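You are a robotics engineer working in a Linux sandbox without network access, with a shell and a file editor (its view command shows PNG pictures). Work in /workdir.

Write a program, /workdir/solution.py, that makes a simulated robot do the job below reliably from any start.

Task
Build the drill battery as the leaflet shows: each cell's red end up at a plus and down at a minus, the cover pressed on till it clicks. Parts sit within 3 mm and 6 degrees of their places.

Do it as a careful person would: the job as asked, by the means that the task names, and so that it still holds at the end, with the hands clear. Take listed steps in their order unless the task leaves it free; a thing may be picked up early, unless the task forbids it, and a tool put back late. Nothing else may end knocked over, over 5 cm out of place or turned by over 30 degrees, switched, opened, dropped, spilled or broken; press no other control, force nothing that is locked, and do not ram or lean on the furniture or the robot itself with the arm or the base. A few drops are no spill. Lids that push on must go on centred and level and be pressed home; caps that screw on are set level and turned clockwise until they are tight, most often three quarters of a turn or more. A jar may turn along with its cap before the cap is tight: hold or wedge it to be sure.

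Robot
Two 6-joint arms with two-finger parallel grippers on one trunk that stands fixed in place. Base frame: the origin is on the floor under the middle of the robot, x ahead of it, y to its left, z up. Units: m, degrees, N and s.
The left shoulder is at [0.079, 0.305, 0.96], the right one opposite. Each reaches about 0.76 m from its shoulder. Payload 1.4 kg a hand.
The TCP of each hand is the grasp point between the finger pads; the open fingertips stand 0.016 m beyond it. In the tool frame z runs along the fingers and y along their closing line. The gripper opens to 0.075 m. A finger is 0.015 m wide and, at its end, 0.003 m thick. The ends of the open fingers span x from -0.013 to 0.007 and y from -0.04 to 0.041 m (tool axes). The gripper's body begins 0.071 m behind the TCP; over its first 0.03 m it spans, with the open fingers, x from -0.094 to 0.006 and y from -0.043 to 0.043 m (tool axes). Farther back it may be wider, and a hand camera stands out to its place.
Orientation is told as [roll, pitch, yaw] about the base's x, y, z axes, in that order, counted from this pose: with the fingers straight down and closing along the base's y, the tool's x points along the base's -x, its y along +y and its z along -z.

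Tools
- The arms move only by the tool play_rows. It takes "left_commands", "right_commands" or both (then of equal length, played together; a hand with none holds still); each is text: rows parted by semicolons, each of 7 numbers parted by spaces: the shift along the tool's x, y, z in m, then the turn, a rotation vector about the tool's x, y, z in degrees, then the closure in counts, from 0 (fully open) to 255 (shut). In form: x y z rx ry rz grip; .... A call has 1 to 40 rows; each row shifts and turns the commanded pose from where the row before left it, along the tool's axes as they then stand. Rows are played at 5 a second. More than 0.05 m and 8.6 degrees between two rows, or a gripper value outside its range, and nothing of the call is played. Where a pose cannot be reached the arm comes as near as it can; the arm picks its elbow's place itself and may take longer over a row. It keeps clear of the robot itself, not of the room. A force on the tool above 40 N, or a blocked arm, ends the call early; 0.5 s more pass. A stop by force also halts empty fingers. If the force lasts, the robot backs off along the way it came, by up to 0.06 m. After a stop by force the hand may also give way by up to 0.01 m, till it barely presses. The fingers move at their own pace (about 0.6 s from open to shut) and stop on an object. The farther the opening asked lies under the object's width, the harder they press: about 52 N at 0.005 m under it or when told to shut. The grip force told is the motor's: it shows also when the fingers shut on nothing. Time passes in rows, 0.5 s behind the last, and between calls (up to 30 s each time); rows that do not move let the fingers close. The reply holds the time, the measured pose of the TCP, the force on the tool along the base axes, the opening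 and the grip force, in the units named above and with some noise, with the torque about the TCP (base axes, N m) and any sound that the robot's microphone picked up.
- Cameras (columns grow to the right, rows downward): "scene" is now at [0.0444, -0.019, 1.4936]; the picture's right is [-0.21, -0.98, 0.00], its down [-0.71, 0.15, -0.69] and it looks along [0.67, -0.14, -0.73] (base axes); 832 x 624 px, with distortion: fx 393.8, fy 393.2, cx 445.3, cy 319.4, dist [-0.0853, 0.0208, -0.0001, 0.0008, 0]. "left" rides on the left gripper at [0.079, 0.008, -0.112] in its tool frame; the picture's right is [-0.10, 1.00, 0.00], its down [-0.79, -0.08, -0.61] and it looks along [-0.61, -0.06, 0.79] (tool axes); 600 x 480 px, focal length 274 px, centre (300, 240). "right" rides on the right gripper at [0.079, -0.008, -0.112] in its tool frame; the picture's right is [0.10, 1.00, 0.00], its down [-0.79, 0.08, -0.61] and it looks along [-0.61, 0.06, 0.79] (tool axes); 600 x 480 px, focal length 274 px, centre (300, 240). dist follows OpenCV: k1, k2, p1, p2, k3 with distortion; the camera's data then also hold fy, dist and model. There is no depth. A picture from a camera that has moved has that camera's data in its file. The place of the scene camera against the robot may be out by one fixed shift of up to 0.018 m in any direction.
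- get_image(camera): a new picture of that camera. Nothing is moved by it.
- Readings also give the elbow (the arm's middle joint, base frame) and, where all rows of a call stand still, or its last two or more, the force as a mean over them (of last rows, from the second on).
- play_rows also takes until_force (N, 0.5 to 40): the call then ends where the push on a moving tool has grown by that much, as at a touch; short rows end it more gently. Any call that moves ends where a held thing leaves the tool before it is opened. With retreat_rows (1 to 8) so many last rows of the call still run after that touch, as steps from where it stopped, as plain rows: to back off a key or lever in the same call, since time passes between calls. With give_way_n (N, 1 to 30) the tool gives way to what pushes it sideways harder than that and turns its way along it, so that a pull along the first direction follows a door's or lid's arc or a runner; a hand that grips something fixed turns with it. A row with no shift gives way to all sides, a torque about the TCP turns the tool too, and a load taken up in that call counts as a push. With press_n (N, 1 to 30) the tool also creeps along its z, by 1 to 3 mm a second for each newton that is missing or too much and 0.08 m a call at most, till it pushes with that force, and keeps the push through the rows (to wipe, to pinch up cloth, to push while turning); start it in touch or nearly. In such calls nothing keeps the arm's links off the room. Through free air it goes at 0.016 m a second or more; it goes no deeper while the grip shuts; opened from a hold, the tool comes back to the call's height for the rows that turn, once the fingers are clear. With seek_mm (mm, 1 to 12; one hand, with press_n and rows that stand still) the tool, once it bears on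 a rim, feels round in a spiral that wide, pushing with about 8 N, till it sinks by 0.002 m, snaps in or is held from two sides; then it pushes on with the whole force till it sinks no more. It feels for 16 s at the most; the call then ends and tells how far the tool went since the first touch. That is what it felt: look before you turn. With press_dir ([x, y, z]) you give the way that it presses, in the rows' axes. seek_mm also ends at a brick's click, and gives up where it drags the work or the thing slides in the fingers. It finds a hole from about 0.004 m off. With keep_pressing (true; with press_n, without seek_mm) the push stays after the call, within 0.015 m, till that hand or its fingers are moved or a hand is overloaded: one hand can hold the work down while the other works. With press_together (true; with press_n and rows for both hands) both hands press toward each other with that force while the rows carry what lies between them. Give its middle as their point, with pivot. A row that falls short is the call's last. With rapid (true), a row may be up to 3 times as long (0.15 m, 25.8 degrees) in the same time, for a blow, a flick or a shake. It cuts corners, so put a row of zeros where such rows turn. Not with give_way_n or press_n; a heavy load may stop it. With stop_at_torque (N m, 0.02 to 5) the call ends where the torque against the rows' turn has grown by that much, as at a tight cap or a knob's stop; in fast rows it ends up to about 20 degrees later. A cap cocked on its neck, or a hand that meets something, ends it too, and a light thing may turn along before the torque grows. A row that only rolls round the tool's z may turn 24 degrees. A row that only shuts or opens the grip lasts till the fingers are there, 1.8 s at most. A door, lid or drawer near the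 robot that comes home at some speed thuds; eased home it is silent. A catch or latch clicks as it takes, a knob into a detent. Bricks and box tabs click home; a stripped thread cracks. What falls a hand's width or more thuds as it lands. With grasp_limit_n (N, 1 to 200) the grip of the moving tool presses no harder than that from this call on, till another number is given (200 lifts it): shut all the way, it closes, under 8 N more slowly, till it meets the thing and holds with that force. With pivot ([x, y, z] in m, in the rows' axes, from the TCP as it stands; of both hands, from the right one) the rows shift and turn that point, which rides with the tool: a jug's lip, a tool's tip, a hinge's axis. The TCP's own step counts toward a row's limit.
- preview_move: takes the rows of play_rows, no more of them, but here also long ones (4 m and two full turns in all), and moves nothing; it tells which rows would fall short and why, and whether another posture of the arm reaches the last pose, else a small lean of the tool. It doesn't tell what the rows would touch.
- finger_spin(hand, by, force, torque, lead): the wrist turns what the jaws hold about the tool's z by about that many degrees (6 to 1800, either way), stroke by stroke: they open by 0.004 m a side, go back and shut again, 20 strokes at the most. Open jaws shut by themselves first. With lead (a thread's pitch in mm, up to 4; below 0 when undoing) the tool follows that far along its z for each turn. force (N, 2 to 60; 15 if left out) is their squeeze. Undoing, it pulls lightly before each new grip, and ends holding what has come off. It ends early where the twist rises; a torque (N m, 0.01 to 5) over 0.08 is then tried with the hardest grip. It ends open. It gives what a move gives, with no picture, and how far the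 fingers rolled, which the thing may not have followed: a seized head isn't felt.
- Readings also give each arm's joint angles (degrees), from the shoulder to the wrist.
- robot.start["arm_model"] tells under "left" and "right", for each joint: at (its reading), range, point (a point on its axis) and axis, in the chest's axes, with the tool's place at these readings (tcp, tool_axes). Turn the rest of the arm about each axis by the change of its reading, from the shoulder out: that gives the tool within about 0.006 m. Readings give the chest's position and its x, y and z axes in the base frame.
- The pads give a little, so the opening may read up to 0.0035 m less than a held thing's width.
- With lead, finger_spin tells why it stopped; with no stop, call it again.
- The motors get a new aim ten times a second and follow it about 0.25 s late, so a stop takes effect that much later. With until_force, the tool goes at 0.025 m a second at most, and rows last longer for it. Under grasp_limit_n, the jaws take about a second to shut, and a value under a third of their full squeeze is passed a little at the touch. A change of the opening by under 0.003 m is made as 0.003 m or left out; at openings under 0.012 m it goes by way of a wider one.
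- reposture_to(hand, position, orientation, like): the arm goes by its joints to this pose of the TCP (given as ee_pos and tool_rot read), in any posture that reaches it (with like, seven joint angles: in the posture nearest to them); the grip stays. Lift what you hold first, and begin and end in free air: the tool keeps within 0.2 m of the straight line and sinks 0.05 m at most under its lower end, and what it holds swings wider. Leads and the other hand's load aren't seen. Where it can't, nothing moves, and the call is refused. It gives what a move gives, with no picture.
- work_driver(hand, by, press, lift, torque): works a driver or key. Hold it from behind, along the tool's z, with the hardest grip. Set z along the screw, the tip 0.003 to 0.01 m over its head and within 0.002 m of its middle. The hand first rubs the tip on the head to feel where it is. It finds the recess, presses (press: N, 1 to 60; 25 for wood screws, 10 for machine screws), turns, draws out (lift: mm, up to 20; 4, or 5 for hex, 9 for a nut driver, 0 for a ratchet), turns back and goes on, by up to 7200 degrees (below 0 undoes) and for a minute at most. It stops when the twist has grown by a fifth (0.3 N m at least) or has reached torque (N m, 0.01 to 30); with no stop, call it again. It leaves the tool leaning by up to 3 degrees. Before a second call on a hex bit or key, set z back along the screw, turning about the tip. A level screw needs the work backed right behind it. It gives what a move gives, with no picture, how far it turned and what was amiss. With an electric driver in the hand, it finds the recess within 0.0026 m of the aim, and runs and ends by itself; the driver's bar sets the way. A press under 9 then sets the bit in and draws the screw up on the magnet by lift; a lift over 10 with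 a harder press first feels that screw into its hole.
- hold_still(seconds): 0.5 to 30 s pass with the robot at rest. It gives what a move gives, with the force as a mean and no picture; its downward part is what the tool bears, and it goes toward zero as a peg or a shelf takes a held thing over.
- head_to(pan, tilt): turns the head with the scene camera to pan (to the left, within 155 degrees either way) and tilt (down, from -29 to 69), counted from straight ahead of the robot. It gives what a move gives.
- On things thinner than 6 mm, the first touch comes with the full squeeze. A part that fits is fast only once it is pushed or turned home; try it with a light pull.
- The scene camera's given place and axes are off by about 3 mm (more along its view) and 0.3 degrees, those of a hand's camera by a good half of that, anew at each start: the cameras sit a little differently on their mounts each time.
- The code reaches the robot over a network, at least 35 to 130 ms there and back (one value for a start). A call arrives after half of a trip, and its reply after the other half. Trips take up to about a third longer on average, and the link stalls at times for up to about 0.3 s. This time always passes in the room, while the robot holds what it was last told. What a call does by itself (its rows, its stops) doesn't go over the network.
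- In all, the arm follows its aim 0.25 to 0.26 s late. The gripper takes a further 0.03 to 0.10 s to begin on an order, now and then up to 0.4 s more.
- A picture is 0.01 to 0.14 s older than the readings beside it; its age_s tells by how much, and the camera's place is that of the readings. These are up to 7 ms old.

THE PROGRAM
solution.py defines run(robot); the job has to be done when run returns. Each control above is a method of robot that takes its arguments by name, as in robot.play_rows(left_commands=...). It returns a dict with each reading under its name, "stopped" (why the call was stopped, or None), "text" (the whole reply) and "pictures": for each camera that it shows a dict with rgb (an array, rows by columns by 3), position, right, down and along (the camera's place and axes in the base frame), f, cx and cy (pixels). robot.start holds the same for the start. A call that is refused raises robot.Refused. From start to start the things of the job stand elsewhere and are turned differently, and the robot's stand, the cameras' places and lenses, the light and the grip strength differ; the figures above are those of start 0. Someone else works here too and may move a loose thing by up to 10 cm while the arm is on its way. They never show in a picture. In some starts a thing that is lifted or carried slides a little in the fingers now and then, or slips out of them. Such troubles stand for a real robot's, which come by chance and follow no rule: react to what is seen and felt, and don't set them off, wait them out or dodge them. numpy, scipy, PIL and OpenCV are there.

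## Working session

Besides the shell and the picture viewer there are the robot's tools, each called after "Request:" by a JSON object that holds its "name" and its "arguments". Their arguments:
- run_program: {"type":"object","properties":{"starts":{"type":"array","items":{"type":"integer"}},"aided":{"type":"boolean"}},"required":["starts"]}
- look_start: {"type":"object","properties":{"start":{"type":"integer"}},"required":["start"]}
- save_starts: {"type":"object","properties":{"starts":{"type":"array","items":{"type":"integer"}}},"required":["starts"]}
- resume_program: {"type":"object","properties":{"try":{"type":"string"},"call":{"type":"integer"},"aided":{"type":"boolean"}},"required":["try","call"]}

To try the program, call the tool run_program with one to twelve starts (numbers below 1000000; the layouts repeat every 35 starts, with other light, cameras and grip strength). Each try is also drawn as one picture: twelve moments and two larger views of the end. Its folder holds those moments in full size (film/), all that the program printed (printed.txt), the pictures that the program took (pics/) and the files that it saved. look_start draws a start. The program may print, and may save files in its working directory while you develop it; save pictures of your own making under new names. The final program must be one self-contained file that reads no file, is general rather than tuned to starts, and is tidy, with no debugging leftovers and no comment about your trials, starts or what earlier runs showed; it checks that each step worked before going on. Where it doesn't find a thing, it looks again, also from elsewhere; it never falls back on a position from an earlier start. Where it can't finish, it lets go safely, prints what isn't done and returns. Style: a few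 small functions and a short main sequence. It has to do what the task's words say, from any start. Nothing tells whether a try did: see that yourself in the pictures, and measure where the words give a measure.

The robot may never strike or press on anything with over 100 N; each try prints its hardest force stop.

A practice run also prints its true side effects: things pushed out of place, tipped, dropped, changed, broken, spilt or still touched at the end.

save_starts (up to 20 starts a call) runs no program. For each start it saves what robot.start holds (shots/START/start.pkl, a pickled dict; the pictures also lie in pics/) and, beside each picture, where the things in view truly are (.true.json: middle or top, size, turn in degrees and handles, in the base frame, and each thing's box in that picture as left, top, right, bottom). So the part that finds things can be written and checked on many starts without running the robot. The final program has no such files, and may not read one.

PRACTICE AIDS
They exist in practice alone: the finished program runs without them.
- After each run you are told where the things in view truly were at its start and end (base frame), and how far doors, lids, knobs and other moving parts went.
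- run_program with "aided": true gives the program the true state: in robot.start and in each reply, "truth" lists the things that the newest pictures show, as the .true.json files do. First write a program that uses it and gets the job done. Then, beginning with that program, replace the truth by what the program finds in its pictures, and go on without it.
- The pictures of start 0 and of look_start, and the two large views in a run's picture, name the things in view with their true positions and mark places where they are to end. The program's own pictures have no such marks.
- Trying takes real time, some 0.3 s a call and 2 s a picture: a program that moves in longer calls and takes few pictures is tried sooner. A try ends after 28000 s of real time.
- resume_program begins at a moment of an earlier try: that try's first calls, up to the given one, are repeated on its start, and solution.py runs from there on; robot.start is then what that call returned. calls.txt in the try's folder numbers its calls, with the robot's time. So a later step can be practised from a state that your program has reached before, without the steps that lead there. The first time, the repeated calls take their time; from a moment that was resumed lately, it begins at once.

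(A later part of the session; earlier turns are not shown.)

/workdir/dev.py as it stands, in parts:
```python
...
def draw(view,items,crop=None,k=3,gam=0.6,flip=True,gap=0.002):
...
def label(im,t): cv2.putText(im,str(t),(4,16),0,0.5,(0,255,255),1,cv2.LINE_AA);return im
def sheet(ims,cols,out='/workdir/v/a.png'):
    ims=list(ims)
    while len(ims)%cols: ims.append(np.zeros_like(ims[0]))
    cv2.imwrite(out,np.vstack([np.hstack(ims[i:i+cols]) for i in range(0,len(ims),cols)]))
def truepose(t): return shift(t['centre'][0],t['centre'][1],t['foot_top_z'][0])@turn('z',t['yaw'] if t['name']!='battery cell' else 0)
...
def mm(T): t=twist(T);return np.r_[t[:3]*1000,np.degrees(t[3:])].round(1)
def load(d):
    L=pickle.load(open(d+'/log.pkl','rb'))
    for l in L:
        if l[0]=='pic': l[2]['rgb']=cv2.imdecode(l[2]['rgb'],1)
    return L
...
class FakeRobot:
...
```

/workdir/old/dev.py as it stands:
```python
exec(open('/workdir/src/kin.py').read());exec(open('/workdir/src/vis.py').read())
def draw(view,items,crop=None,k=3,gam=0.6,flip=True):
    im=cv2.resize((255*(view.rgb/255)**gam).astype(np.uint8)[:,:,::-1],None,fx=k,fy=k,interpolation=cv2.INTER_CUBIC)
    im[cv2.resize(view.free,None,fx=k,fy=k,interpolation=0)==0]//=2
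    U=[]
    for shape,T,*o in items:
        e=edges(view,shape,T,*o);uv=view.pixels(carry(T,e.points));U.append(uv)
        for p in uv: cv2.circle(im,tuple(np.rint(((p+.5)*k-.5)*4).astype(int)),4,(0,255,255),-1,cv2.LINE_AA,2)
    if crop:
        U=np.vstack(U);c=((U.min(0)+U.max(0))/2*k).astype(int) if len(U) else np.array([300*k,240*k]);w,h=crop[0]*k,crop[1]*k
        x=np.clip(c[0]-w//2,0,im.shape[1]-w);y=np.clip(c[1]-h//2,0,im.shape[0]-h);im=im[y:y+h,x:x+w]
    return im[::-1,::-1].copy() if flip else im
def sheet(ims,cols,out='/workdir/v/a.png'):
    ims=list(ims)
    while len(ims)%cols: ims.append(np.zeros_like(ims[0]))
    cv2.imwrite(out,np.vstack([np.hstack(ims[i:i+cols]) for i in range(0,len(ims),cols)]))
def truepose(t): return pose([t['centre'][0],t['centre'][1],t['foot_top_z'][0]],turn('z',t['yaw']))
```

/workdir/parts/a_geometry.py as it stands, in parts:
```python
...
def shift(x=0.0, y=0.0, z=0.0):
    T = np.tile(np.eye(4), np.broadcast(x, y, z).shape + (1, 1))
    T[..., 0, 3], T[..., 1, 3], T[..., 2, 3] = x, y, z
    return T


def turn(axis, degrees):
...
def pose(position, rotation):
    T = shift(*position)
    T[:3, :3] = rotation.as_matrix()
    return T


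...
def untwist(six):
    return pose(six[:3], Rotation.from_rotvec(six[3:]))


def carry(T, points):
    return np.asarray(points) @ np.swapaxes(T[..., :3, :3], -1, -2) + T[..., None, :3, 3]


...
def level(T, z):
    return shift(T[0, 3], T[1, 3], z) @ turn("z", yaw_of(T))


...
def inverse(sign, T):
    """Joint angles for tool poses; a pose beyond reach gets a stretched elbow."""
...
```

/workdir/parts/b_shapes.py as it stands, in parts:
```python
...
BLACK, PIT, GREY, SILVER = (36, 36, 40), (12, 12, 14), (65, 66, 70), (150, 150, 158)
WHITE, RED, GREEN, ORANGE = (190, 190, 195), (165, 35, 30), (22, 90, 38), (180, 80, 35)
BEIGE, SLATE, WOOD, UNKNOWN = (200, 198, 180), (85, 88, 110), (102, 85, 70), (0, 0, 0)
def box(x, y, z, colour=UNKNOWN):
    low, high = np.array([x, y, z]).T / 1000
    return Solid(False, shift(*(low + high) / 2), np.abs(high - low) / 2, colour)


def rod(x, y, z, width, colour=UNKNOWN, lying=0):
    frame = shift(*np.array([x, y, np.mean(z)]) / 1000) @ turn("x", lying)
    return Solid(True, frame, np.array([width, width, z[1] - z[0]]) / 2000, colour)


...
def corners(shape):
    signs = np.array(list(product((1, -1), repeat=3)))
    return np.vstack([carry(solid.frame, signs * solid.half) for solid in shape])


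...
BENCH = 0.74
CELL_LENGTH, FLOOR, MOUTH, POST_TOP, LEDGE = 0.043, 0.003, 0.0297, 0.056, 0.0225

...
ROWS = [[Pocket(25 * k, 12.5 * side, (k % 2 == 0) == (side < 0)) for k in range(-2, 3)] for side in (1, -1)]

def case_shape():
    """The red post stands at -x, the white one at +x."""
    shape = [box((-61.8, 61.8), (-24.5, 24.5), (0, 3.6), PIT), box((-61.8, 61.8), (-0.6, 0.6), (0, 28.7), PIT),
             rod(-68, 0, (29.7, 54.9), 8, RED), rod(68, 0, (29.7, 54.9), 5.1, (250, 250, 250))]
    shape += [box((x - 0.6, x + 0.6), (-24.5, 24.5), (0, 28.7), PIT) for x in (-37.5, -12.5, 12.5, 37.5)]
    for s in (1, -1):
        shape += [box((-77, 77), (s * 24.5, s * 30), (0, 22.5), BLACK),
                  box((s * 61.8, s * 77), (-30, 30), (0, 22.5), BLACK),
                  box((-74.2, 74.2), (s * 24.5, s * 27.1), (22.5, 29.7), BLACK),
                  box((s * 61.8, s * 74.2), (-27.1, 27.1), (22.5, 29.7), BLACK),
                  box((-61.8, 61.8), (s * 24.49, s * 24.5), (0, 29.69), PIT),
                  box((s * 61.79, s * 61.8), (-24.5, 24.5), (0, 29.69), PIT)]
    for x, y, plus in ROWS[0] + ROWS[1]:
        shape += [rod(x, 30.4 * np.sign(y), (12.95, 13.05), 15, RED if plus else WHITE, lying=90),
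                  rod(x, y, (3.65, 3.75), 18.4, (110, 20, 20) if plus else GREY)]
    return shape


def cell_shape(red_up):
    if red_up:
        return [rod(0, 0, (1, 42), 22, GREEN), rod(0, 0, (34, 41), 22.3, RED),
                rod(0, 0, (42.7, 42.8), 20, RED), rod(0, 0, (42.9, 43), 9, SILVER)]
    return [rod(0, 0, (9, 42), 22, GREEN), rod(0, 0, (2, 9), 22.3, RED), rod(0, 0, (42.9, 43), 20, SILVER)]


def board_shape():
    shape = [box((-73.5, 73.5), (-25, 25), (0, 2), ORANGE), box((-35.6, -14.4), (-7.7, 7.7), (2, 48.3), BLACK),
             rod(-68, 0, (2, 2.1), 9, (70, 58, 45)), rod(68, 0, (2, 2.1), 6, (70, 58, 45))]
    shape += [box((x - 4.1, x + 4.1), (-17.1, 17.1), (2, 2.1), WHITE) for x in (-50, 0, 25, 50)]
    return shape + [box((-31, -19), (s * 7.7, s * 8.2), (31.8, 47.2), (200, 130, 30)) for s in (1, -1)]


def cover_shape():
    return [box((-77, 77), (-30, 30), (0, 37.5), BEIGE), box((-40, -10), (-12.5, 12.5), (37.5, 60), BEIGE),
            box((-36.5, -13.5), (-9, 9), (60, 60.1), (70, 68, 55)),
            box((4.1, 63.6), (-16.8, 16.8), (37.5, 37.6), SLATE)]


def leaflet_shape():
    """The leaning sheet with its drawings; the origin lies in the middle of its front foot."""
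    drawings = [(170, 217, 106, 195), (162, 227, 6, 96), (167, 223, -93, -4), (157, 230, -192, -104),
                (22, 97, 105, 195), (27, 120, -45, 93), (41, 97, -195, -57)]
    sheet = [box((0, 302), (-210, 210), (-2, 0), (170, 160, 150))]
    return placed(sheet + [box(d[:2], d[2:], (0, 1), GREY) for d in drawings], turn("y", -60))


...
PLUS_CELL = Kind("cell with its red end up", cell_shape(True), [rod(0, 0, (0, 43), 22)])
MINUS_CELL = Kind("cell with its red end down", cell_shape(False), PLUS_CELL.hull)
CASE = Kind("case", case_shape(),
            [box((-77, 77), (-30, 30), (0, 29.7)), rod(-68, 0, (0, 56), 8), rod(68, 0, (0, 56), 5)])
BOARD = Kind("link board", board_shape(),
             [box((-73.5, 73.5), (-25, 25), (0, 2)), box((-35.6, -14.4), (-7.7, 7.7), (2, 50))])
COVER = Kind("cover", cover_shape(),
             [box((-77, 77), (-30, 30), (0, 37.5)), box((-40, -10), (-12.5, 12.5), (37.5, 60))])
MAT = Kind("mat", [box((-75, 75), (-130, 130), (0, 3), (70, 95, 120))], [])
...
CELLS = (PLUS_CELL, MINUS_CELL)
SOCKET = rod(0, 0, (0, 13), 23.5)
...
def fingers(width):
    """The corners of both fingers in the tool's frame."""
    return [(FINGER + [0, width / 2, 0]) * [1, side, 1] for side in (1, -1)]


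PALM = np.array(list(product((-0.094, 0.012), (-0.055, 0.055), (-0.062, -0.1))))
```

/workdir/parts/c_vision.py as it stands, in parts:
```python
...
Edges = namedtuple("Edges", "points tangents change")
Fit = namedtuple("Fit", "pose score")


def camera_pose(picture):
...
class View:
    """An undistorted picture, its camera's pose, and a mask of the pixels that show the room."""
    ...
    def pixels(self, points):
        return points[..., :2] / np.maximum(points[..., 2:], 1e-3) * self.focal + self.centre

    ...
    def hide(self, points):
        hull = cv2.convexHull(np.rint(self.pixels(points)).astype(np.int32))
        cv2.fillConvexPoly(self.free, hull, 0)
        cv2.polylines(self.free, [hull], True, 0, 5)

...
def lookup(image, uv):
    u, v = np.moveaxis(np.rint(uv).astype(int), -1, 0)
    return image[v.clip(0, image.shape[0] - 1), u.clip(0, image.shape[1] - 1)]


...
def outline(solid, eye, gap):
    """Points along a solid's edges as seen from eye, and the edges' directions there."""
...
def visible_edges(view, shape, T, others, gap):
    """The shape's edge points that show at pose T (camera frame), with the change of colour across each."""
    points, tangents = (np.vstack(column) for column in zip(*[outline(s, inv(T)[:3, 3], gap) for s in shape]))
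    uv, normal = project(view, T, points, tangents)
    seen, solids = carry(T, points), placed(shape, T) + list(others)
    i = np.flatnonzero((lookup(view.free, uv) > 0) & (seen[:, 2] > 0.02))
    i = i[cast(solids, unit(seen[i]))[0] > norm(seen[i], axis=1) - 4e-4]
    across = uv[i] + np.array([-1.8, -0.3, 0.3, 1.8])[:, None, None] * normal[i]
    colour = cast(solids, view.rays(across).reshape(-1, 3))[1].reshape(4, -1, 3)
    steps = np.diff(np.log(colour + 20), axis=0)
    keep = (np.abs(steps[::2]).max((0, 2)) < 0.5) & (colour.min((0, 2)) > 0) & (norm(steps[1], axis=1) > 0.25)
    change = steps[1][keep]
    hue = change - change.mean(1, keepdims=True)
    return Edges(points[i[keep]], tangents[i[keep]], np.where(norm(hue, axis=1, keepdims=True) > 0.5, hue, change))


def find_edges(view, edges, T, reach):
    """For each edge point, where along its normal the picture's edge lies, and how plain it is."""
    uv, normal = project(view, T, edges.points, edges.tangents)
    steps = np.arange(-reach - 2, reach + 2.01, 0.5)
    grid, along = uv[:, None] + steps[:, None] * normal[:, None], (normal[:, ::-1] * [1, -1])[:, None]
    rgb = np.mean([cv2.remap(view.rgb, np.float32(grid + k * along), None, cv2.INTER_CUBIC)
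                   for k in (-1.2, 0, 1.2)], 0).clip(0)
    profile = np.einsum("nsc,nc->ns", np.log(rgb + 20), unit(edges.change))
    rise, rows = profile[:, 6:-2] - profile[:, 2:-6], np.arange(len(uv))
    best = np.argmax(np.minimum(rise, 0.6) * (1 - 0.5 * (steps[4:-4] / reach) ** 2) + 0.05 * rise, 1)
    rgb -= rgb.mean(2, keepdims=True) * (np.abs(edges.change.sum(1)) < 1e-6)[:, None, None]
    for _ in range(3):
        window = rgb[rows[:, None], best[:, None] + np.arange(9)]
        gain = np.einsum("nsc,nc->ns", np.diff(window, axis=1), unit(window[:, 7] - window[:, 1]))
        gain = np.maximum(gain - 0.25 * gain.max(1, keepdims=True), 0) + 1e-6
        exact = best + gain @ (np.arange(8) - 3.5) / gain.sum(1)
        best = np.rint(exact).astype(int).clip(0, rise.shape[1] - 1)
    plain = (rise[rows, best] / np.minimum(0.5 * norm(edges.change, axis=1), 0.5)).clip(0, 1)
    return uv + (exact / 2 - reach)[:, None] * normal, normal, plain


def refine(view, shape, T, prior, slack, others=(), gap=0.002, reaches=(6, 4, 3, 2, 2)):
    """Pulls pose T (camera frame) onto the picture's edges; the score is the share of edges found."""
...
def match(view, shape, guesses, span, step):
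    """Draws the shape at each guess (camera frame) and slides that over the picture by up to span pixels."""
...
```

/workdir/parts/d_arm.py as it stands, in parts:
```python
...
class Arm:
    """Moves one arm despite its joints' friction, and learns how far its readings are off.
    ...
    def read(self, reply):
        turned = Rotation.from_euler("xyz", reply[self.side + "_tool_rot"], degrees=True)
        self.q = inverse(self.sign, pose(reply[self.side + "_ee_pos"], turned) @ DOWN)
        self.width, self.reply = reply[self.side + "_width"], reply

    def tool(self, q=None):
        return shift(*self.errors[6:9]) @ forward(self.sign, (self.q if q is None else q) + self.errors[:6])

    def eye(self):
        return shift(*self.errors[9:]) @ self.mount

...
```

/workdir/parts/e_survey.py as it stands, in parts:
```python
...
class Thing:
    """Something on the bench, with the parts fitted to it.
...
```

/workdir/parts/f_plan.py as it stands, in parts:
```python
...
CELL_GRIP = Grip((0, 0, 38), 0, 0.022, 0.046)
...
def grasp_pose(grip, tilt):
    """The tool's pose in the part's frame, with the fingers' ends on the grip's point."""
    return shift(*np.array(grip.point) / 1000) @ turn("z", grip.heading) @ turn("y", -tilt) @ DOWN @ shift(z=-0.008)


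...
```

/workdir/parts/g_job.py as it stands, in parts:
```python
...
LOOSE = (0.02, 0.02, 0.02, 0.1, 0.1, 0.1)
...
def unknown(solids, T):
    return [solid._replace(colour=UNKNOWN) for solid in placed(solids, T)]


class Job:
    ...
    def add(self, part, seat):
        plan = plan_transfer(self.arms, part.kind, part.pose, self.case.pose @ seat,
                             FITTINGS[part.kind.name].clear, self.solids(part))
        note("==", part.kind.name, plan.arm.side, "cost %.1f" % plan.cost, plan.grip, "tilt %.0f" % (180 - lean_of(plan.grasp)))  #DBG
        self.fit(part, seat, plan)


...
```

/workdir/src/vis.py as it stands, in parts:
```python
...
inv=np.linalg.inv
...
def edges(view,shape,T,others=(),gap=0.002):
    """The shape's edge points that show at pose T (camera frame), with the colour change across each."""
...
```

```bash
cd /workdir && python - <<'E'
s=open('parts/c_vision.py').read()
s=s.replace("""    rgb -= rgb.mean(2, keepdims=True) * (np.abs(edges.change.sum(1)) < 1e-6)[:, None, None]
    for _ in range(3):
        window = rgb[rows""","""    light = 1000 * (rgb / 255) ** GAMMA
    light -= light.mean(2, keepdims=True) * (np.abs(edges.change.sum(1)) < 1e-6)[:, None, None]
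    for _ in range(3):
        window = light[rows""")
s=s.replace('Fit = namedtuple("Fit", "pose score")\n','Fit = namedtuple("Fit", "pose score")\nGAMMA = 2.2\n')
open('parts/c_vision.py','w').write(s)
E
cat > cal4.py <<'E'
from dev import *
def case(d):
    s=[box((-d['ix'],d['ix']),(-d['iy'],d['iy']),(0,d['fz']-.1),PIT),box((-d['ix'],d['ix']),(-.6,.6),(0,d['h1']-1),PIT)]
    for g in(1,-1):
        s+=[box((-77,77),(g*d['iy'],g*d['w']),(0,d['h0']),BLACK),box((g*d['ix'],g*77),(-d['w'],d['w']),(0,d['h0']),BLACK),
            box((-d['ux'],d['ux']),(g*d['iy'],g*d['uy']),(d['h0'],d['h1']),BLACK),box((g*d['ix'],g*d['ux']),(-d['uy'],d['uy']),(d['h0'],d['h1']),BLACK)]
        s.append(box((-d['ix'],d['ix']),(g*(d['iy']-.01),g*d['iy']),(0,d['h1']-.01),PIT))
        s.append(box((g*(d['ix']-.01),g*d['ix']),(-d['iy'],d['iy']),(0,d['h1']-.01),PIT))
        for k in range(5):
            plus=(k%2==0)==(g<0)
            s.append(rod((k-2)*d['sp'],g*(d['w']+d['so']),(d['sz']-.05,d['sz']+.05),d['sd'] if plus else d['sdw'],RED if plus else WHITE,90))
            s.append(rod((k-2)*d['p'],g*d['py'],(d['fz']-.1,d['fz']),d['fd'],(110,20,20) if plus else GREY))
    s+=[box((k*d['p']-.6,k*d['p']+.6),(-d['iy'],d['iy']),(0,d['h1']-1),PIT) for k in(-1.5,-.5,.5,1.5)]
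    s+=[rod(-d['rx'],0,(d['h1'],d['rh']),d['rd'],RED),rod(d['wx'],0,(d['h1'],d['wh']),d['wd'],(250,250,250))]
    return s
DC=dict(w=30,h0=22.5,h1=29.7,iy=24.5,ix=61.8,ux=74.2,uy=27.1,sp=25,so=0.4,sz=13,sd=15,sdw=15,p=25,py=12.5,fz=3.7,fd=18.4,rx=68,wx=68,rh=54.9,wh=54.9,rd=8,wd=5.1)
def board(d):
    s=[box((-73.5,73.5),(-d['w'],d['w']),(0,d['t']),ORANGE),box((d['b0'],d['b1']),(-d['bw'],d['bw']),(d['t'],d['bh']),BLACK)]
    s+=[box((k*d['p']-d['sw'],k*d['p']+d['sw']),(-d['sl'],d['sl']),(d['t'],d['t']+.1),WHITE) for k in(-2,0,1,2)]
    s+=[box((d['g0'],d['g1']),(g*d['bw'],g*(d['bw']+.5)),(d['gz0'],d['gz1']),(200,130,30)) for g in (1,-1)]
    s+=[rod(-d['rx'],0,(d['t'],d['t']+.1),d['rd'],(70,58,45)),rod(d['wx'],0,(d['t'],d['t']+.1),d['wd'],(70,58,45))]
    return s
DB=dict(w=25,t=2,b0=-35.6,b1=-14.4,bw=7.7,bh=48.3,p=25,sw=4.1,sl=17.1,g0=-31,g1=-19,gz0=31.8,gz1=47.2,rx=68,wx=68,rd=9,wd=6)
def cover(d):
    return [box((-77,77),(-d['w'],d['w']),(0,d['h']),BEIGE),box((d['c0'],d['c1']),(-d['cw'],d['cw']),(d['h'],d['H']),BEIGE),
       box((d['i0'],d['i1']),(-d['iw'],d['iw']),(d['H'],d['H']+.1),(70,68,55)),box((d['l0'],d['l1']),(-d['lw'],d['lw']),(d['h'],d['h']+.1),SLATE)]
DV=dict(w=30,h=37.5,H=60,c0=-40,c1=-10,cw=12.5,i0=-36.5,i1=-13.5,iw=9,l0=4.1,l1=63.6,lw=16.8)
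M={'battery case':(case,DC),'link board':(board,DB),'battery cover':(cover,DV)}
def allpts(shape,T,gap): return np.vstack([outline(s,inv(T)[:3,3],gap)[0] for s in shape])
def calib(fn,d,V,keys,gap=0.002,slack=(.02,.02,.02,.1,.1,.1)):
    for it in range(4):
        A=np.zeros((len(keys),len(keys)));b=np.zeros(len(keys));S=[]
        for rec in V:
            v,T=rec[:2];T,sc=refine(v,fn(d),T,T,slack,(),gap,(3,2,2));rec[1]=T;S.append(sc)
            if sc<0.35:continue
            e=visible_edges(v,fn(d),T,(),gap);goal,n,plain=find_edges(v,e,T,2)
            P=allpts(fn(d),T,gap);idx=np.array([np.argmin(norm(P-p,axis=1)) for p in e.points])
            miss=lambda T,P:((goal-v.pixels(carry(T,P)))*n).sum(1)
            r=miss(T,e.points);w=plain**2/(1+(r/[1.5,1,.6,.6][it])**2)**2
            J=np.stack([(r-miss(T@untwist(x*1e-5),e.points))/1e-5 for x in np.eye(6)],1)
            K=np.stack([(r-miss(T,allpts(fn({**d,k:d[k]+1e-6}),T,gap)[idx]))/1e-6 for k in keys],1)
            K=K-J@np.linalg.solve(J.T*w@J+np.diag(1/np.array(slack)**2),J.T*w@K)
            A+=K.T*w@K;b+=K.T@(w*r)
        x=np.linalg.solve(A+np.eye(len(keys))*.5,b)
        for k,dx in zip(keys,x):d[k]+=dx
        print(round(np.mean(S),3),end=' ')
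    print({k:round(float(d[k]),2) for k in keys});print(np.sqrt(np.diag(inv(A+np.eye(len(keys))*.01))).round(2))
if __name__=='__main__':
    obs=pickle.load(open('v/obs.pkl','rb'));log=pickle.load(open('runs/005_start18/log.pkl','rb'))
    for name,(fn,d) in M.items():
        V=[]
        for i,side,n,tr,T,E,X,sc in obs:
            if n!=name or sc<0.5: continue
            v=View(log[i]['pictures'][side]);arm=Arm(FakeRobot(18),side)
            for pts in fingers(0.075)+[PALM]: v.hide(carry(inv(arm.mount),pts))
            V.append([v,X])
        calib(fn,d,V,list(d))
E
time python cal4.py
```

```text
0.579 0.615 0.619 0.619 {'w': 30.06, 'h0': 22.59, 'h1': 29.78, 'iy': 24.73, 'ix': 61.84, 'ux': 74.1, 'uy': 26.91, 'sp': 24.95, 'so': 0.48, 'sz': 13.47, 'sd': 14.11, 'sdw': 14.18, 'p': 25.0, 'py': 12.51, 'fz': 3.7, 'fd': 17.89, 'rx': 68.32, 'wx': 67.74, 'rh': 54.35, 'wh': 54.53, 'rd': 7.99, 'wd': 5.08}
[0.03 0.12 0.09 0.02 0.04 0.06 0.03 0.05 0.05 0.13 0.15 0.11 0.02 0.03 0.13 0.05 0.07 0.06 0.17 0.22 0.06 0.07]
0.553 0.594 0.591 0.589 {'w': 24.76, 't': 1.43, 'b0': -35.7, 'b1': -14.47, 'bw': 7.6, 'bh': 48.15, 'p': 25.04, 'sw': 3.96, 'sl': 16.99, 'g0': -31.13, 'g1': -19.18, 'gz0': 31.99, 'gz1': 46.04, 'rx': 68.01, 'wx': 67.97, 'rd': 9.27, 'wd': 6.17}
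[0.04 2.99 0.13 0.12 0.07 2.98 0.02 0.02 0.04 0.35 0.35 3.13 3.   0.43 2.35 0.63 2.92]
0.763 0.829 0.84 0.842 {'w': 30.03, 'h': 36.54, 'H': 59.36, 'c0': -40.99, 'c1': -9.17, 'cw': 12.95, 'i0': -37.51, 'i1': -13.18, 'iw': 9.15, 'l0': 3.98, 'l1': 63.92, 'lw': 16.94}
[0.02 1.08 1.15 0.15 0.13 0.05 0.11 0.12 0.04 0.08 0.07 0.02]
real	1m1.331s
user	1m1.308s
sys	0m0.276s
```

```bash
cd /workdir && cat > t7.py <<'E'
from cal4 import *
import dev
obs=pickle.load(open('v/obs.pkl','rb'));log=pickle.load(open('runs/005_start18/log.pkl','rb'))
ims=[]
for name,K in (('battery case',CASE),('link board',BOARD),('battery cover',COVER)):
    V=[]
    for i,side,n,tr,T,E,X,sc in obs:
        if n!=name or sc<0.5: continue
        v=View(log[i]['pictures'][side]);arm=Arm(FakeRobot(18),side)
        for pts in fingers(0.075)+[PALM]: v.hide(carry(inv(arm.mount),pts))
        V.append([v,X])
    for g in (1,2.2):
        dev.GAMMA=g
        F=[refine(v,K.shape,X,X,(.02,.02,.02,.1,.1,.1),(),0.002,(3,2,2)) for v,X in V[::2]]
        print(name,g,np.round([f.score for f in F],2),np.mean([norm(f.pose[:3,3])-norm(X[:3,3]) for f,(v,X) in zip(F,V[::2])]).round(4))
    if K is not COVER:
      for j in (1,):
        v=V[::2][j][0];f=F[j]
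        e=visible_edges(v,K.shape,f.pose,(),0.002);g,nr,pl=find_edges(v,e,f.pose,2)
        k=5;im=cv2.resize((255*(v.rgb/255)**.7).astype(np.uint8)[:,:,::-1],None,fx=k,fy=k,interpolation=cv2.INTER_CUBIC)
        uv=v.pixels(carry(f.pose,e.points))
        for p,q,w in zip(uv,g,pl):
            cv2.circle(im,tuple(np.rint((p+.5)*k-.5).astype(int)),1,(0,255,255),-1);cv2.circle(im,tuple(np.rint((q+.5)*k-.5).astype(int)),1,(255,0,255) if w>.5 else (255,0,0),-1)
        c=(uv.mean(0)*k).astype(int);ims.append(np.pad(im,[[700,700],[700,700],[0,0]])[c[1]+700-350:c[1]+700+350,c[0]:c[0]+1400][::-1,::-1].copy())
sheet(ims,1)
E
python t7.py
```

```text
battery case 1 [0.73 0.59 0.58 0.69 0.66 0.65 0.57 0.65 0.65 0.63 0.71 0.71 0.7 ] 0.0
battery case 2.2 [0.69 0.49 0.48 0.63 0.63 0.63 0.61 0.64 0.64 0.54 0.7  0.62 0.61] -0.0009
link board 1 [0.78 0.75 0.66 0.67 0.63 0.64 0.71 0.65] 0.0003
link board 2.2 [0.63 0.62 0.52 0.46 0.55 0.53 0.58 0.51] 0.0005
battery cover 1 [0.72 0.69 0.81 0.92 0.76 0.72] -0.0
battery cover 2.2 [0.71 0.67 0.81 0.92 0.76 0.74] 0.0006
```

View /workdir/v/a.png

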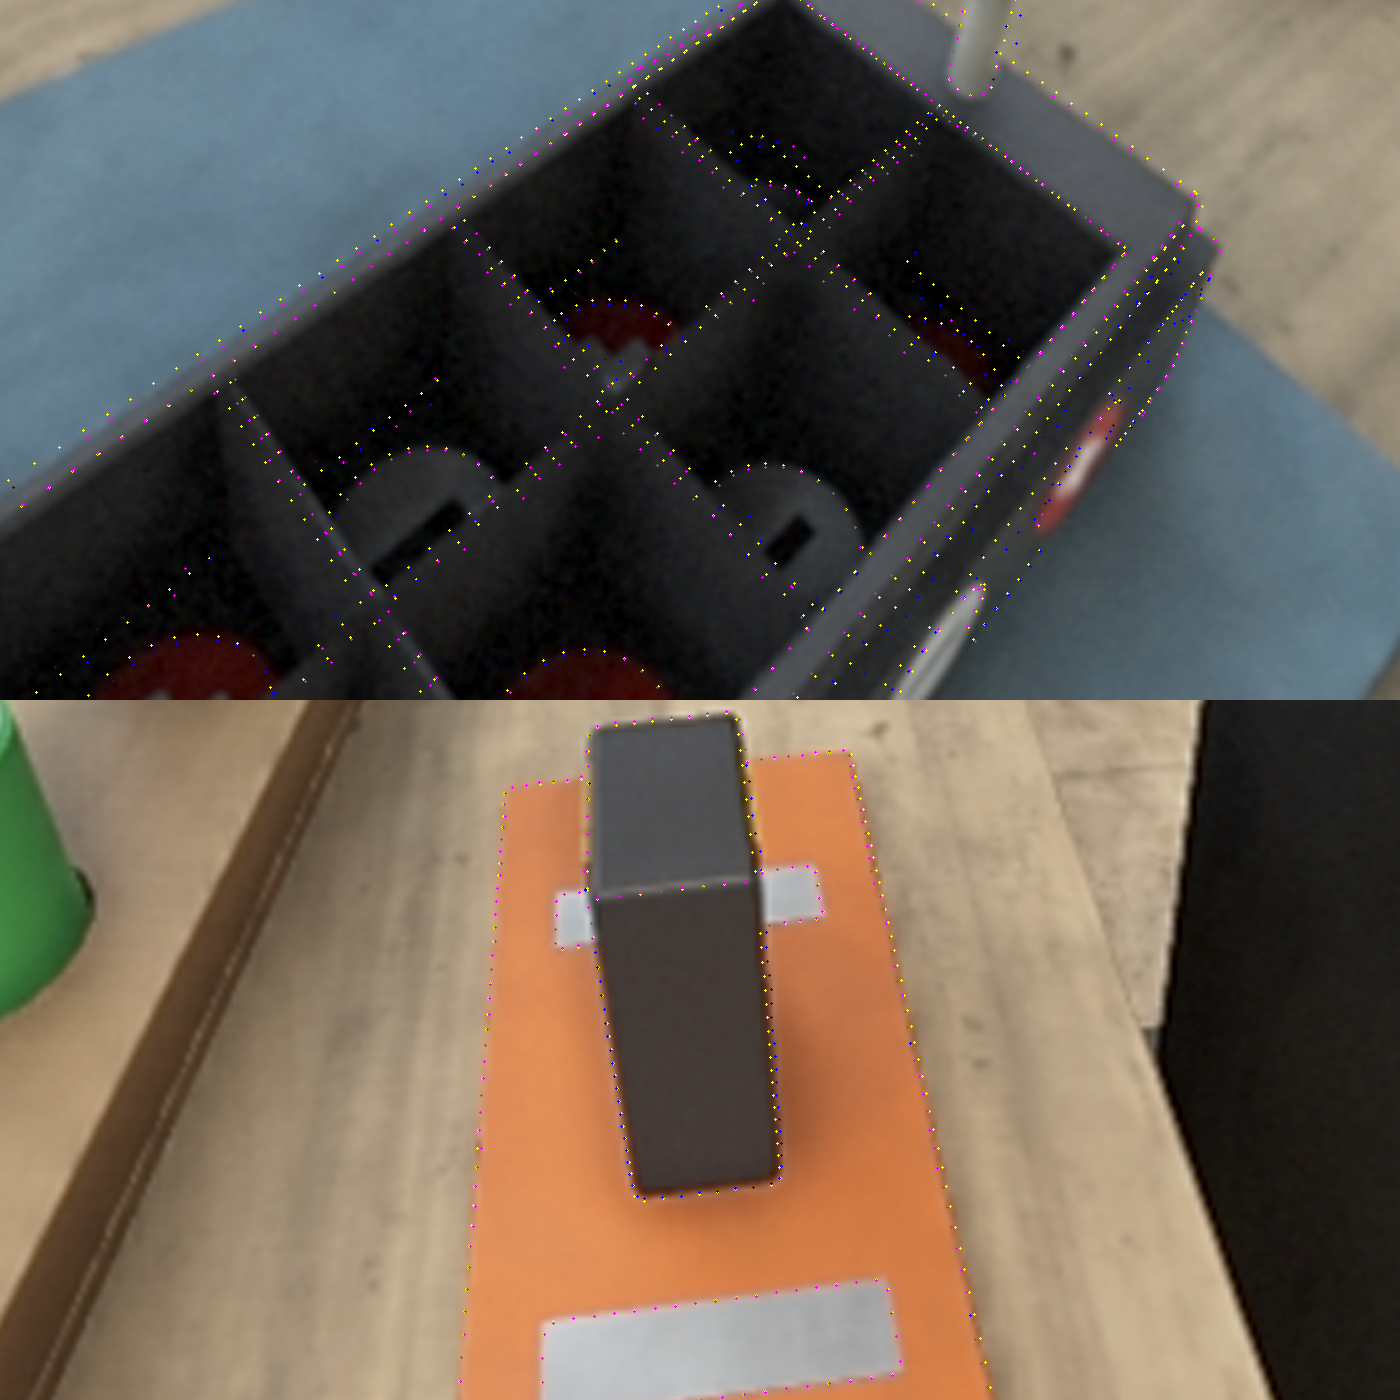

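```bash
cd /workdir && python - <<'E'
s=open('parts/c_vision.py').read()
s=s.replace("(norm(steps[1], axis=1) > 0.25)","(norm(steps[1], axis=1) > 0.4)")
s=s.replace("np.minimum(0.5 * norm(edges.change, axis=1), 0.5)","np.clip(0.5 * norm(edges.change, axis=1), 0.3, 0.5)")
open('parts/c_vision.py','w').write(s)
E
python cal4.py; ls runs/010_start8/pics | grep png | tr '\n' ' '
```

```text
0.625 0.672 0.675 0.676 {'w': 30.09, 'h0': 22.61, 'h1': 29.83, 'iy': 24.74, 'ix': 61.87, 'ux': 74.19, 'uy': 26.92, 'sp': 24.95, 'so': 0.43, 'sz': 13.44, 'sd': 14.14, 'sdw': 14.2, 'p': 24.99, 'py': 12.51, 'fz': 3.85, 'fd': 17.85, 'rx': 68.4, 'wx': 67.76, 'rh': 54.44, 'wh': 54.53, 'rd': 7.98, 'wd': 5.09}
[0.03 0.13 0.11 0.02 0.04 0.06 0.03 0.05 0.05 0.14 0.15 0.12 0.03 0.03 0.15 0.05 0.07 0.07 0.18 0.23 0.06 0.07]
0.553 0.593 0.592 0.59 {'w': 24.76, 't': 1.4, 'b0': -35.7, 'b1': -14.5, 'bw': 7.62, 'bh': 48.08, 'p': 25.04, 'sw': 3.96, 'sl': 16.99, 'g0': -31.12, 'g1': -19.19, 'gz0': 32.02, 'gz1': 46.07, 'rx': 68.01, 'wx': 67.97, 'rd': 9.27, 'wd': 6.17}
[0.04 2.94 0.13 0.12 0.07 2.93 0.02 0.02 0.04 0.34 0.35 3.08 2.95 0.43 2.33 0.63 2.88]
0.763 0.828 0.839 0.841 {'w': 30.03, 'h': 36.52, 'H': 59.33, 'c0': -40.99, 'c1': -9.17, 'cw': 12.95, 'i0': -37.51, 'i1': -13.18, 'iw': 9.15, 'l0': 3.98, 'l1': 63.92, 'lw': 16.94}
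[0.02 1.09 1.17 0.15 0.13 0.05 0.11 0.12 0.04 0.08 0.07 0.02]
000_left.png 000_right.png 000_scene.png 005_scene.png 008_right.png 010_right.png 013_right.png 015_right.png 021_right.png 024_right.png 034_right.png 037_right.png 040_right.png 043_right.png 046_right.png 048_right.png 052_right.png 055_right.png 058_right.png 060_right.png 067_right.png 069_right.png 078_right.png 081_right.png 089_right.png 093_right.png 095_right.png 097_right.png 103_right.png 106_right.png 
```

```bash
cd /workdir && python - <<'E'
s=open('parts/b_shapes.py').read()
a=s.index('def case_shape');b=s.index('def leaflet_shape')
s=s[:a]+'''def case_shape():
    """The red post stands at -x, the white one at +x."""
    shape = [box((-61.9, 61.9), (-24.7, 24.7), (0, 3.7), PIT), box((-61.9, 61.9), (-0.6, 0.6), (0, 28.8), PIT),
             rod(-68, 0, (29.8, 54.5), 8, RED), rod(68, 0, (29.8, 54.5), 5, (250, 250, 250))]
    shape += [box((x - 0.6, x + 0.6), (-24.7, 24.7), (0, 28.8), PIT) for x in (-37.5, -12.5, 12.5, 37.5)]
    for s in (1, -1):
        shape += [box((-77, 77), (s * 24.7, s * 30), (0, 22.6), BLACK),
                  box((s * 61.9, s * 77), (-30, 30), (0, 22.6), BLACK),
                  box((-74.2, 74.2), (s * 24.7, s * 27), (22.6, 29.8), BLACK),
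                  box((s * 61.9, s * 74.2), (-27, 27), (22.6, 29.8), BLACK),
                  box((-61.9, 61.9), (s * 24.69, s * 24.7), (0, 29.79), PIT),
                  box((s * 61.89, s * 61.9), (-24.7, 24.7), (0, 29.79), PIT)]
    for x, y, plus in ROWS[0] + ROWS[1]:
        shape += [rod(x, 30.4 * np.sign(y), (13.4, 13.5), 14, RED if plus else WHITE, lying=90),
                  rod(x, y, (3.75, 3.85), 18, (110, 20, 20) if plus else GREY)]
    return shape


def cell_shape(red_up):
    if red_up:
        return [rod(0, 0, (1, 42), 22, GREEN), rod(0, 0, (34, 41), 22.3, RED),
                rod(0, 0, (42.7, 42.8), 20, RED), rod(0, 0, (42.9, 43), 9, SILVER)]
    return [rod(0, 0, (9, 42), 22, GREEN), rod(0, 0, (2, 9), 22.3, RED), rod(0, 0, (42.9, 43), 20, SILVER)]


def board_shape():
    shape = [box((-73.5, 73.5), (-24.8, 24.8), (0, 2), ORANGE), box((-35.6, -14.4), (-7.6, 7.6), (2, 48.7), BLACK),
             rod(-68, 0, (2, 2.1), 9.2, (70, 58, 45)), rod(68, 0, (2, 2.1), 6.2, (70, 58, 45))]
    shape += [box((x - 4, x + 4), (-17, 17), (2, 2.1), WHITE) for x in (-50, 0, 25, 50)]
    return shape + [box((-31, -19), (s * 7.6, s * 8.1), (32.6, 46.6), (200, 130, 30)) for s in (1, -1)]


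def cover_shape():
    return [box((-77, 77), (-30, 30), (0, 37), BEIGE), box((-41, -9), (-13, 13), (37, 59.8), BEIGE),
            box((-37.2, -12.8), (-9.1, 9.1), (59.8, 59.9), (70, 68, 55)), box((4, 64), (-17, 17), (37, 37.1), SLATE)]


'''+s[b:]
s=s.replace("box((-77, 77), (-30, 30), (0, 37.5)), box((-40, -10), (-12.5, 12.5), (37.5, 60))","box((-77, 77), (-30, 30), (0, 37)), box((-41, -9), (-13, 13), (37, 60))")
s=s.replace("0.043, 0.003, 0.0297, 0.056, 0.0225","0.043, 0.0035, 0.0298, 0.056, 0.0226").replace("(0, 29.7))","(0, 30))")
open('parts/b_shapes.py','w').write(s)
E
cat > t8.py <<'E'
from dev import *
import dev
def pic(d,n,side='right'):
    p=json.load(open(f'{d}/pics/{n}_{side}.json'));p['rgb']=cv2.imread(f'{d}/pics/{n}_{side}.png')[:,:,::-1];return p
d='runs/010_start8'
arm=Arm(FakeRobot(8),'right');arm.errors=np.r_[-0.04,0.01,-0.01,-0.59,1.56,1.64,-.0085,-.0035,.0018,0,0,0]
held=inv(grasp_pose(CELL_GRIP,15));prior=inv(arm.mount)@held
case=Thing(CASE,shift(.4415,-.0932,.743)@turn('z',-127));ims=[]
seat=lambda k: shift(ROWS[0][k].x/1000,.0125,FLOOR)
for n,k in [(n,0) for n in '021 024 034 037 040 043 046 048 052'.split()]+[(n,1) for n in '067 069 078 081 089'.split()]+[('103',2),('106',2)]:
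    kind=PLUS_CELL if k%2 else MINUS_CELL
    v=View(pic(d,n));arm.q=inverse(-1,v.pose@inv(arm.mount));v.pose=arm.tool()@arm.eye()
    r=match(v,kind.shape,[prior],20,2)[0]
    f=refine(v,kind.shape,r.pose,prior,(0.01,0.01,0.01,0.04,0.04,0.001),gap=0.001)
    case.parts=[(PLUS_CELL if j%2 else MINUS_CELL,seat(j)) for j in range(k)]
    for pts in fingers(0.021)+[PALM]: v.hide(carry(inv(arm.eye()),pts))
    v.hide(carry(f.pose,corners(kind.hull)))
    P=inv(v.pose)@case.pose
    r=match(v,case.shape(),P@turn('z',np.array([-3,0,3])),24,3)[0]
    others=unknown(case.shape()[len(CASE.shape):],r.pose)
    g=refine(v,CASE.shape,r.pose,P,LOOSE,others)
    print(n,'cell %.2f'%f.score,mm(inv(prior)@f.pose),'case %.2f %.2f'%(r.score,g.score),mm(v.pose@g.pose),'rel',mm(inv(g.pose@seat(k))@f.pose)[:3])
    case.pose=level(v.pose@g.pose,.743)
    if n in('034','069','078','089','103','106'): ims.append(label(draw(v,[(CASE.shape,g.pose,others)],(260,330),2),n))
sheet(ims,3)
E
python t8.py
```

```text
021 cell 0.55 [-1.2  1.3  1.6  0.7  0.9 -0. ] case 0.80 0.52 [ 441.4  -89.9  742.6    0.9    1.1 -127.9] rel [ 2.5  4.9 70.4]
024 cell 0.52 [-1.1  1.2  1.4  0.5  1.1 -0. ] case 0.81 0.54 [ 443.7  -91.2  743.9    1.     1.  -128.5] rel [ 4.3 -3.8 29.5]
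034 cell 0.56 [-1.1  1.2  1.4  0.5  1.2 -0. ] case 0.83 0.52 [ 441.6  -89.   742.6    0.9    1.2 -128. ] rel [-1.9  3.2 28. ]
037 cell 0.53 [-1.1  1.   1.4  0.4  1.2  0. ] case 0.82 0.54 [ 442.   -89.4  742.9    0.9    1.  -128. ] rel [-2.1 -1.4 29.4]
040 cell 0.53 [-1.1  1.1  1.4  0.4  1.2 -0. ] case 0.81 0.54 [ 442.2  -90.1  742.     0.7    1.  -128.1] rel [-1.9 -1.6 28.7]
043 cell 0.52 [-1.1  1.   1.4  0.3  1.2 -0. ] case 0.83 0.55 [ 442.5  -90.2  742.9    0.8    0.9 -128.1] rel [-2.1 -1.5 28.7]
046 cell 0.53 [-1.1  1.   1.3  0.3  1.3 -0. ] case 0.81 0.52 [ 442.2  -91.4  743.5   -0.2    0.8 -128. ] rel [-2.1 -1.9 27.7]
048 cell 0.52 [-1.   1.   1.3  0.4  1.2 -0. ] case 0.81 0.54 [ 443.5  -91.8  743.     0.9    1.  -128.4] rel [ 0.5 -2.4 29.2]
052 cell 0.53 [-1.   1.   1.3  0.2  1.2 -0. ] case 0.82 0.54 [ 443.   -91.4  742.1    0.8    1.3 -128.5] rel [-1.8 -0.6 28. ]
067 cell 0.51 [ 1.7  1.  -0.4  0.1 -0.1  0. ] case 0.73 0.77 [ 443.1  -90.   743.1   -0.3    2.  -127.6] rel [ 5.6  0.3 65.4]
069 cell 0.48 [ 1.9  0.7 -0.5 -0.4 -0.3 -0. ] case 0.73 0.76 [ 445.   -91.3  741.9   -0.4    2.1 -127.9] rel [ 7.7 -0.3 54. ]
078 cell 0.43 [ 3.5  1.1 -0.   0.  -2.7 -0. ] case 0.40 0.58 [ 446.3  -99.7  742.4   -0.3    2.3 -125.7] rel [-7.7 -6.5 26.1]
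081 cell 0.44 [ 3.4  1.   0.1 -0.1 -2.7 -0. ] case 0.46 0.57 [ 446.6 -103.2  743.3   -0.3    1.8 -126.1] rel [-8.7 -6.6 26.9]
089 cell 0.41 [ 4.2  1.4 -1.5  0.2 -1.6 -0. ] case 0.46 0.45 [ 444.7 -103.   742.9    0.1    1.4 -126.2] rel [-4.  -0.6  6.4]
103 cell 0.45 [ 1.7  1.2  1.3  0.2  0.5 -0. ] case 0.52 0.40 [ 444.2 -101.2  742.8   -0.3    1.1 -126. ] rel [ 1.1 -2.5 65.2]
106 cell 0.45 [1.6 1.1 1.3 0.4 0.6 0. ] case 0.48 0.29 [ 443.4 -103.8  742.9   -0.6    3.  -126.3] rel [ 1.9 -1.  29.7]
```

View /workdir/v/a.png

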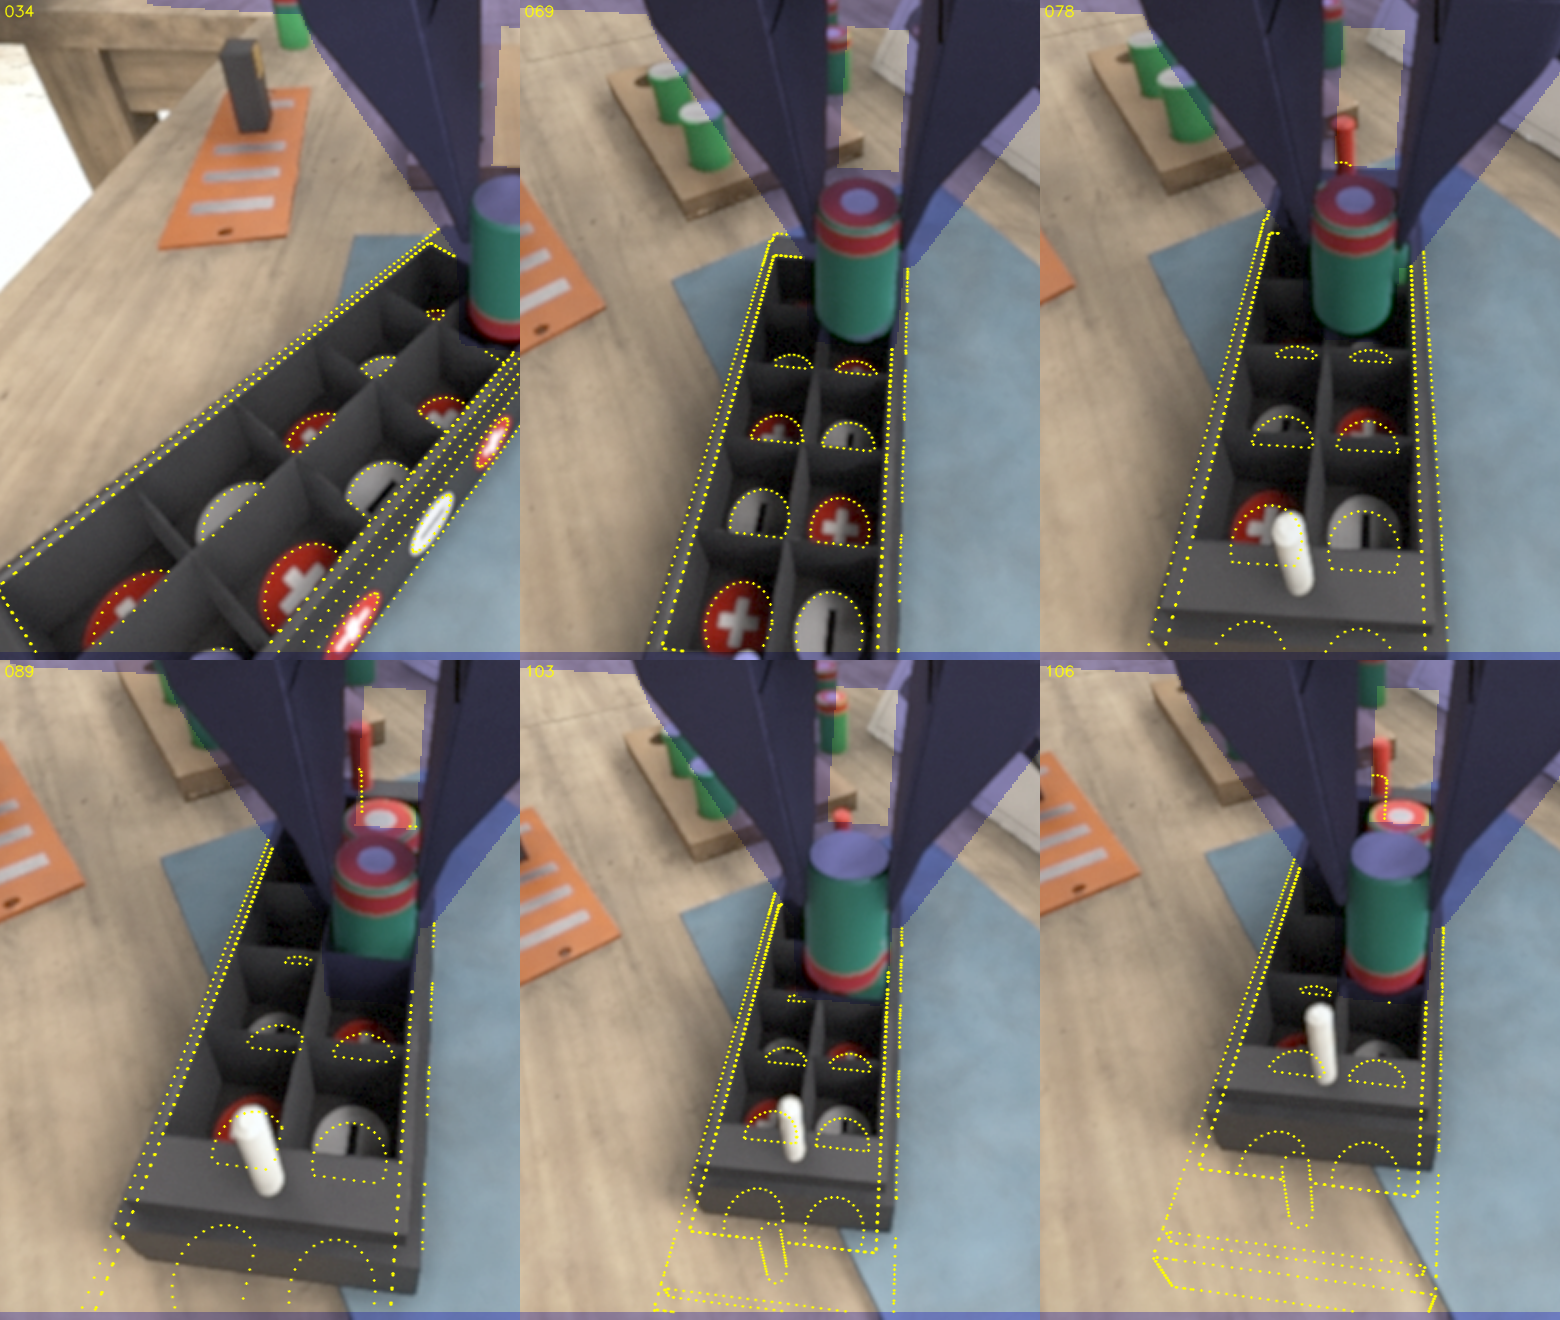

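```bash
cd /workdir && cat > cal5.py <<'E'
from cal4 import *
def pic(d,n,side='right'):
    p=json.load(open(f'{d}/pics/{n}_{side}.json'));p['rgb']=cv2.imread(f'{d}/pics/{n}_{side}.png')[:,:,::-1];return p
def plus(d): return [rod(0,0,(d['e'],42),22,GREEN),rod(0,0,(d['b0'],d['b1']),d['bd'],RED),rod(0,0,(d['t']-.1,d['t']),d['td'],RED),rod(0,0,(42.9,43),d['kd'],SILVER)]
def minus(d): return [rod(0,0,(d['b1'],42),22,GREEN),rod(0,0,(d['b0'],d['b1']),d['bd'],RED),rod(0,0,(42.9,43),d['td'],SILVER)]
DP=dict(e=1,b0=34,b1=41,bd=22.3,t=42.8,td=20,kd=9);DM=dict(b0=2,b1=9,bd=22.3,td=20)
obs=pickle.load(open('v/obs.pkl','rb'));log=pickle.load(open('runs/005_start18/log.pkl','rb'))
KK={'battery case':CASE,'link board':BOARD,'battery cover':COVER}
V={0:[],180:[]};seen=set()
for i,side,n,tr,T,E,X,sc in obs:
    if sc<0.6 or i in seen: continue
    seen.add(i)
    v=View(log[i]['pictures'][side]);arm=Arm(FakeRobot(18),side)
    for pts in fingers(0.075)+[PALM]: v.hide(carry(inv(arm.mount),pts))
    X=refine(v,KK[n].shape,X,X,LOOSE,(),0.002,(3,2,2)).pose
    for t in log[i]['truth']:
        if t['name']!='battery cell':continue
        P=X@inv(tr)@truepose(t);c=carry(P,[(0,0,.02)]);uv=v.pixels(c)[0]
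        if not(norm(c)<0.25 and 60<uv[0]<540 and 50<uv[1]<430 and lookup(v.free,uv)):continue
        K=PLUS_CELL if t['tilt']==0 else MINUS_CELL;inblock=t['foot_top_z'][0]>0.742
        sh=K.shape+[SOCKET]*inblock
        r=match(v,sh,[P],12,1)[0];f=refine(v,sh,r.pose,P,(.02,.02,.02,.002,.002,.001),gap=0.001)
        if f.score>0.45:
            dd=(norm(carry(f.pose,[(0,0,.02)]))-norm(c))*1000
            V[t['tilt']].append([v,f.pose,inblock,dd,norm(c)])
for k in V:
  for b in (False,True):
    a=np.array([r[3:] for r in V[k] if r[2]==b])
    if len(a):print(k,b,len(a),'range err mm',np.median(a[:,0]).round(1),a[:,0].std().round(1),'range',a[:,1].mean().round(3))
d='runs/010_start8';arm=Arm(FakeRobot(8),'right');prior=inv(arm.mount)@inv(grasp_pose(CELL_GRIP,15))
H={0:[],180:[]}
for n,k in [(n,180) for n in '021 024 034 040'.split()]+[(n,0) for n in '067 069 078 081'.split()]:
    v=View(pic(d,n));K=MINUS_CELL if k else PLUS_CELL
    H[k].append([v,refine(v,K.shape,match(v,K.shape,[prior],20,2)[0].pose,prior,(.01,.01,.01,.04,.04,.001),gap=0.001).pose])
L=pickle.load(open('runs/007_start18/log.pkl','rb'))
ims=[]
for i in (13,14,15,20,21,22,27,28,29):
    side=L[i]['side'];v=View(L[i]['pictures'][side]);prior=inv(Arm(FakeRobot(18),side).mount)@inv(grasp_pose(CELL_GRIP,0))
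    R=[(match(v,K.shape,[prior@turn('y',a) for a in(0,-15,-30)],40,2)[0],K) for K in CELLS];r,K=max(R,key=lambda r:r[0].score)
    f=refine(v,K.shape,r.pose,r.pose,(.02,.02,.02,.1,.1,.001),gap=0.001);print(i,K.name,round(r.score,2),round(f.score,2))
    if r.score>.6 and i not in(13,20,27):H[180*(K is MINUS_CELL)].append([v,f.pose])
calib(plus,DP,H[0],list(DP),0.001,(.02,.02,.02,.1,.1,.001));calib(minus,DM,H[180],list(DM),0.001,(.02,.02,.02,.1,.1,.001))
pickle.dump((V,H),open('v/cellviews.pkl','wb'))
E
python cal5.py
```

```text
0 False 5 range err mm -1.9 3.6 range 0.245
180 True 21 range err mm -5.2 2.3 range 0.219
13 cell with its red end up 0.63 0.55
14 cell with its red end up 0.62 0.51
15 cell with its red end up 0.68 0.45
20 cell with its red end down 0.47 0.11
21 cell with its red end down 0.49 0.1
22 cell with its red end down 0.58 0.1
27 cell with its red end down 0.62 0.29
28 cell with its red end down 0.55 0.49
29 cell with its red end down 0.56 0.44
0.473 0.334 0.338 0.338 {'e': 1.77, 'b0': 34.67, 'b1': 41.66, 'bd': 21.77, 't': 43.69, 'td': 18.73, 'kd': 8.0}
[ 1.07 10.   10.   10.    0.61  0.44 10.  ]
0.539 0.559 0.566 0.564 {'b0': 0.4, 'b1': 7.65, 'bd': 22.0, 'td': 19.89}
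[0.74 0.53 0.17 0.4 ]
```

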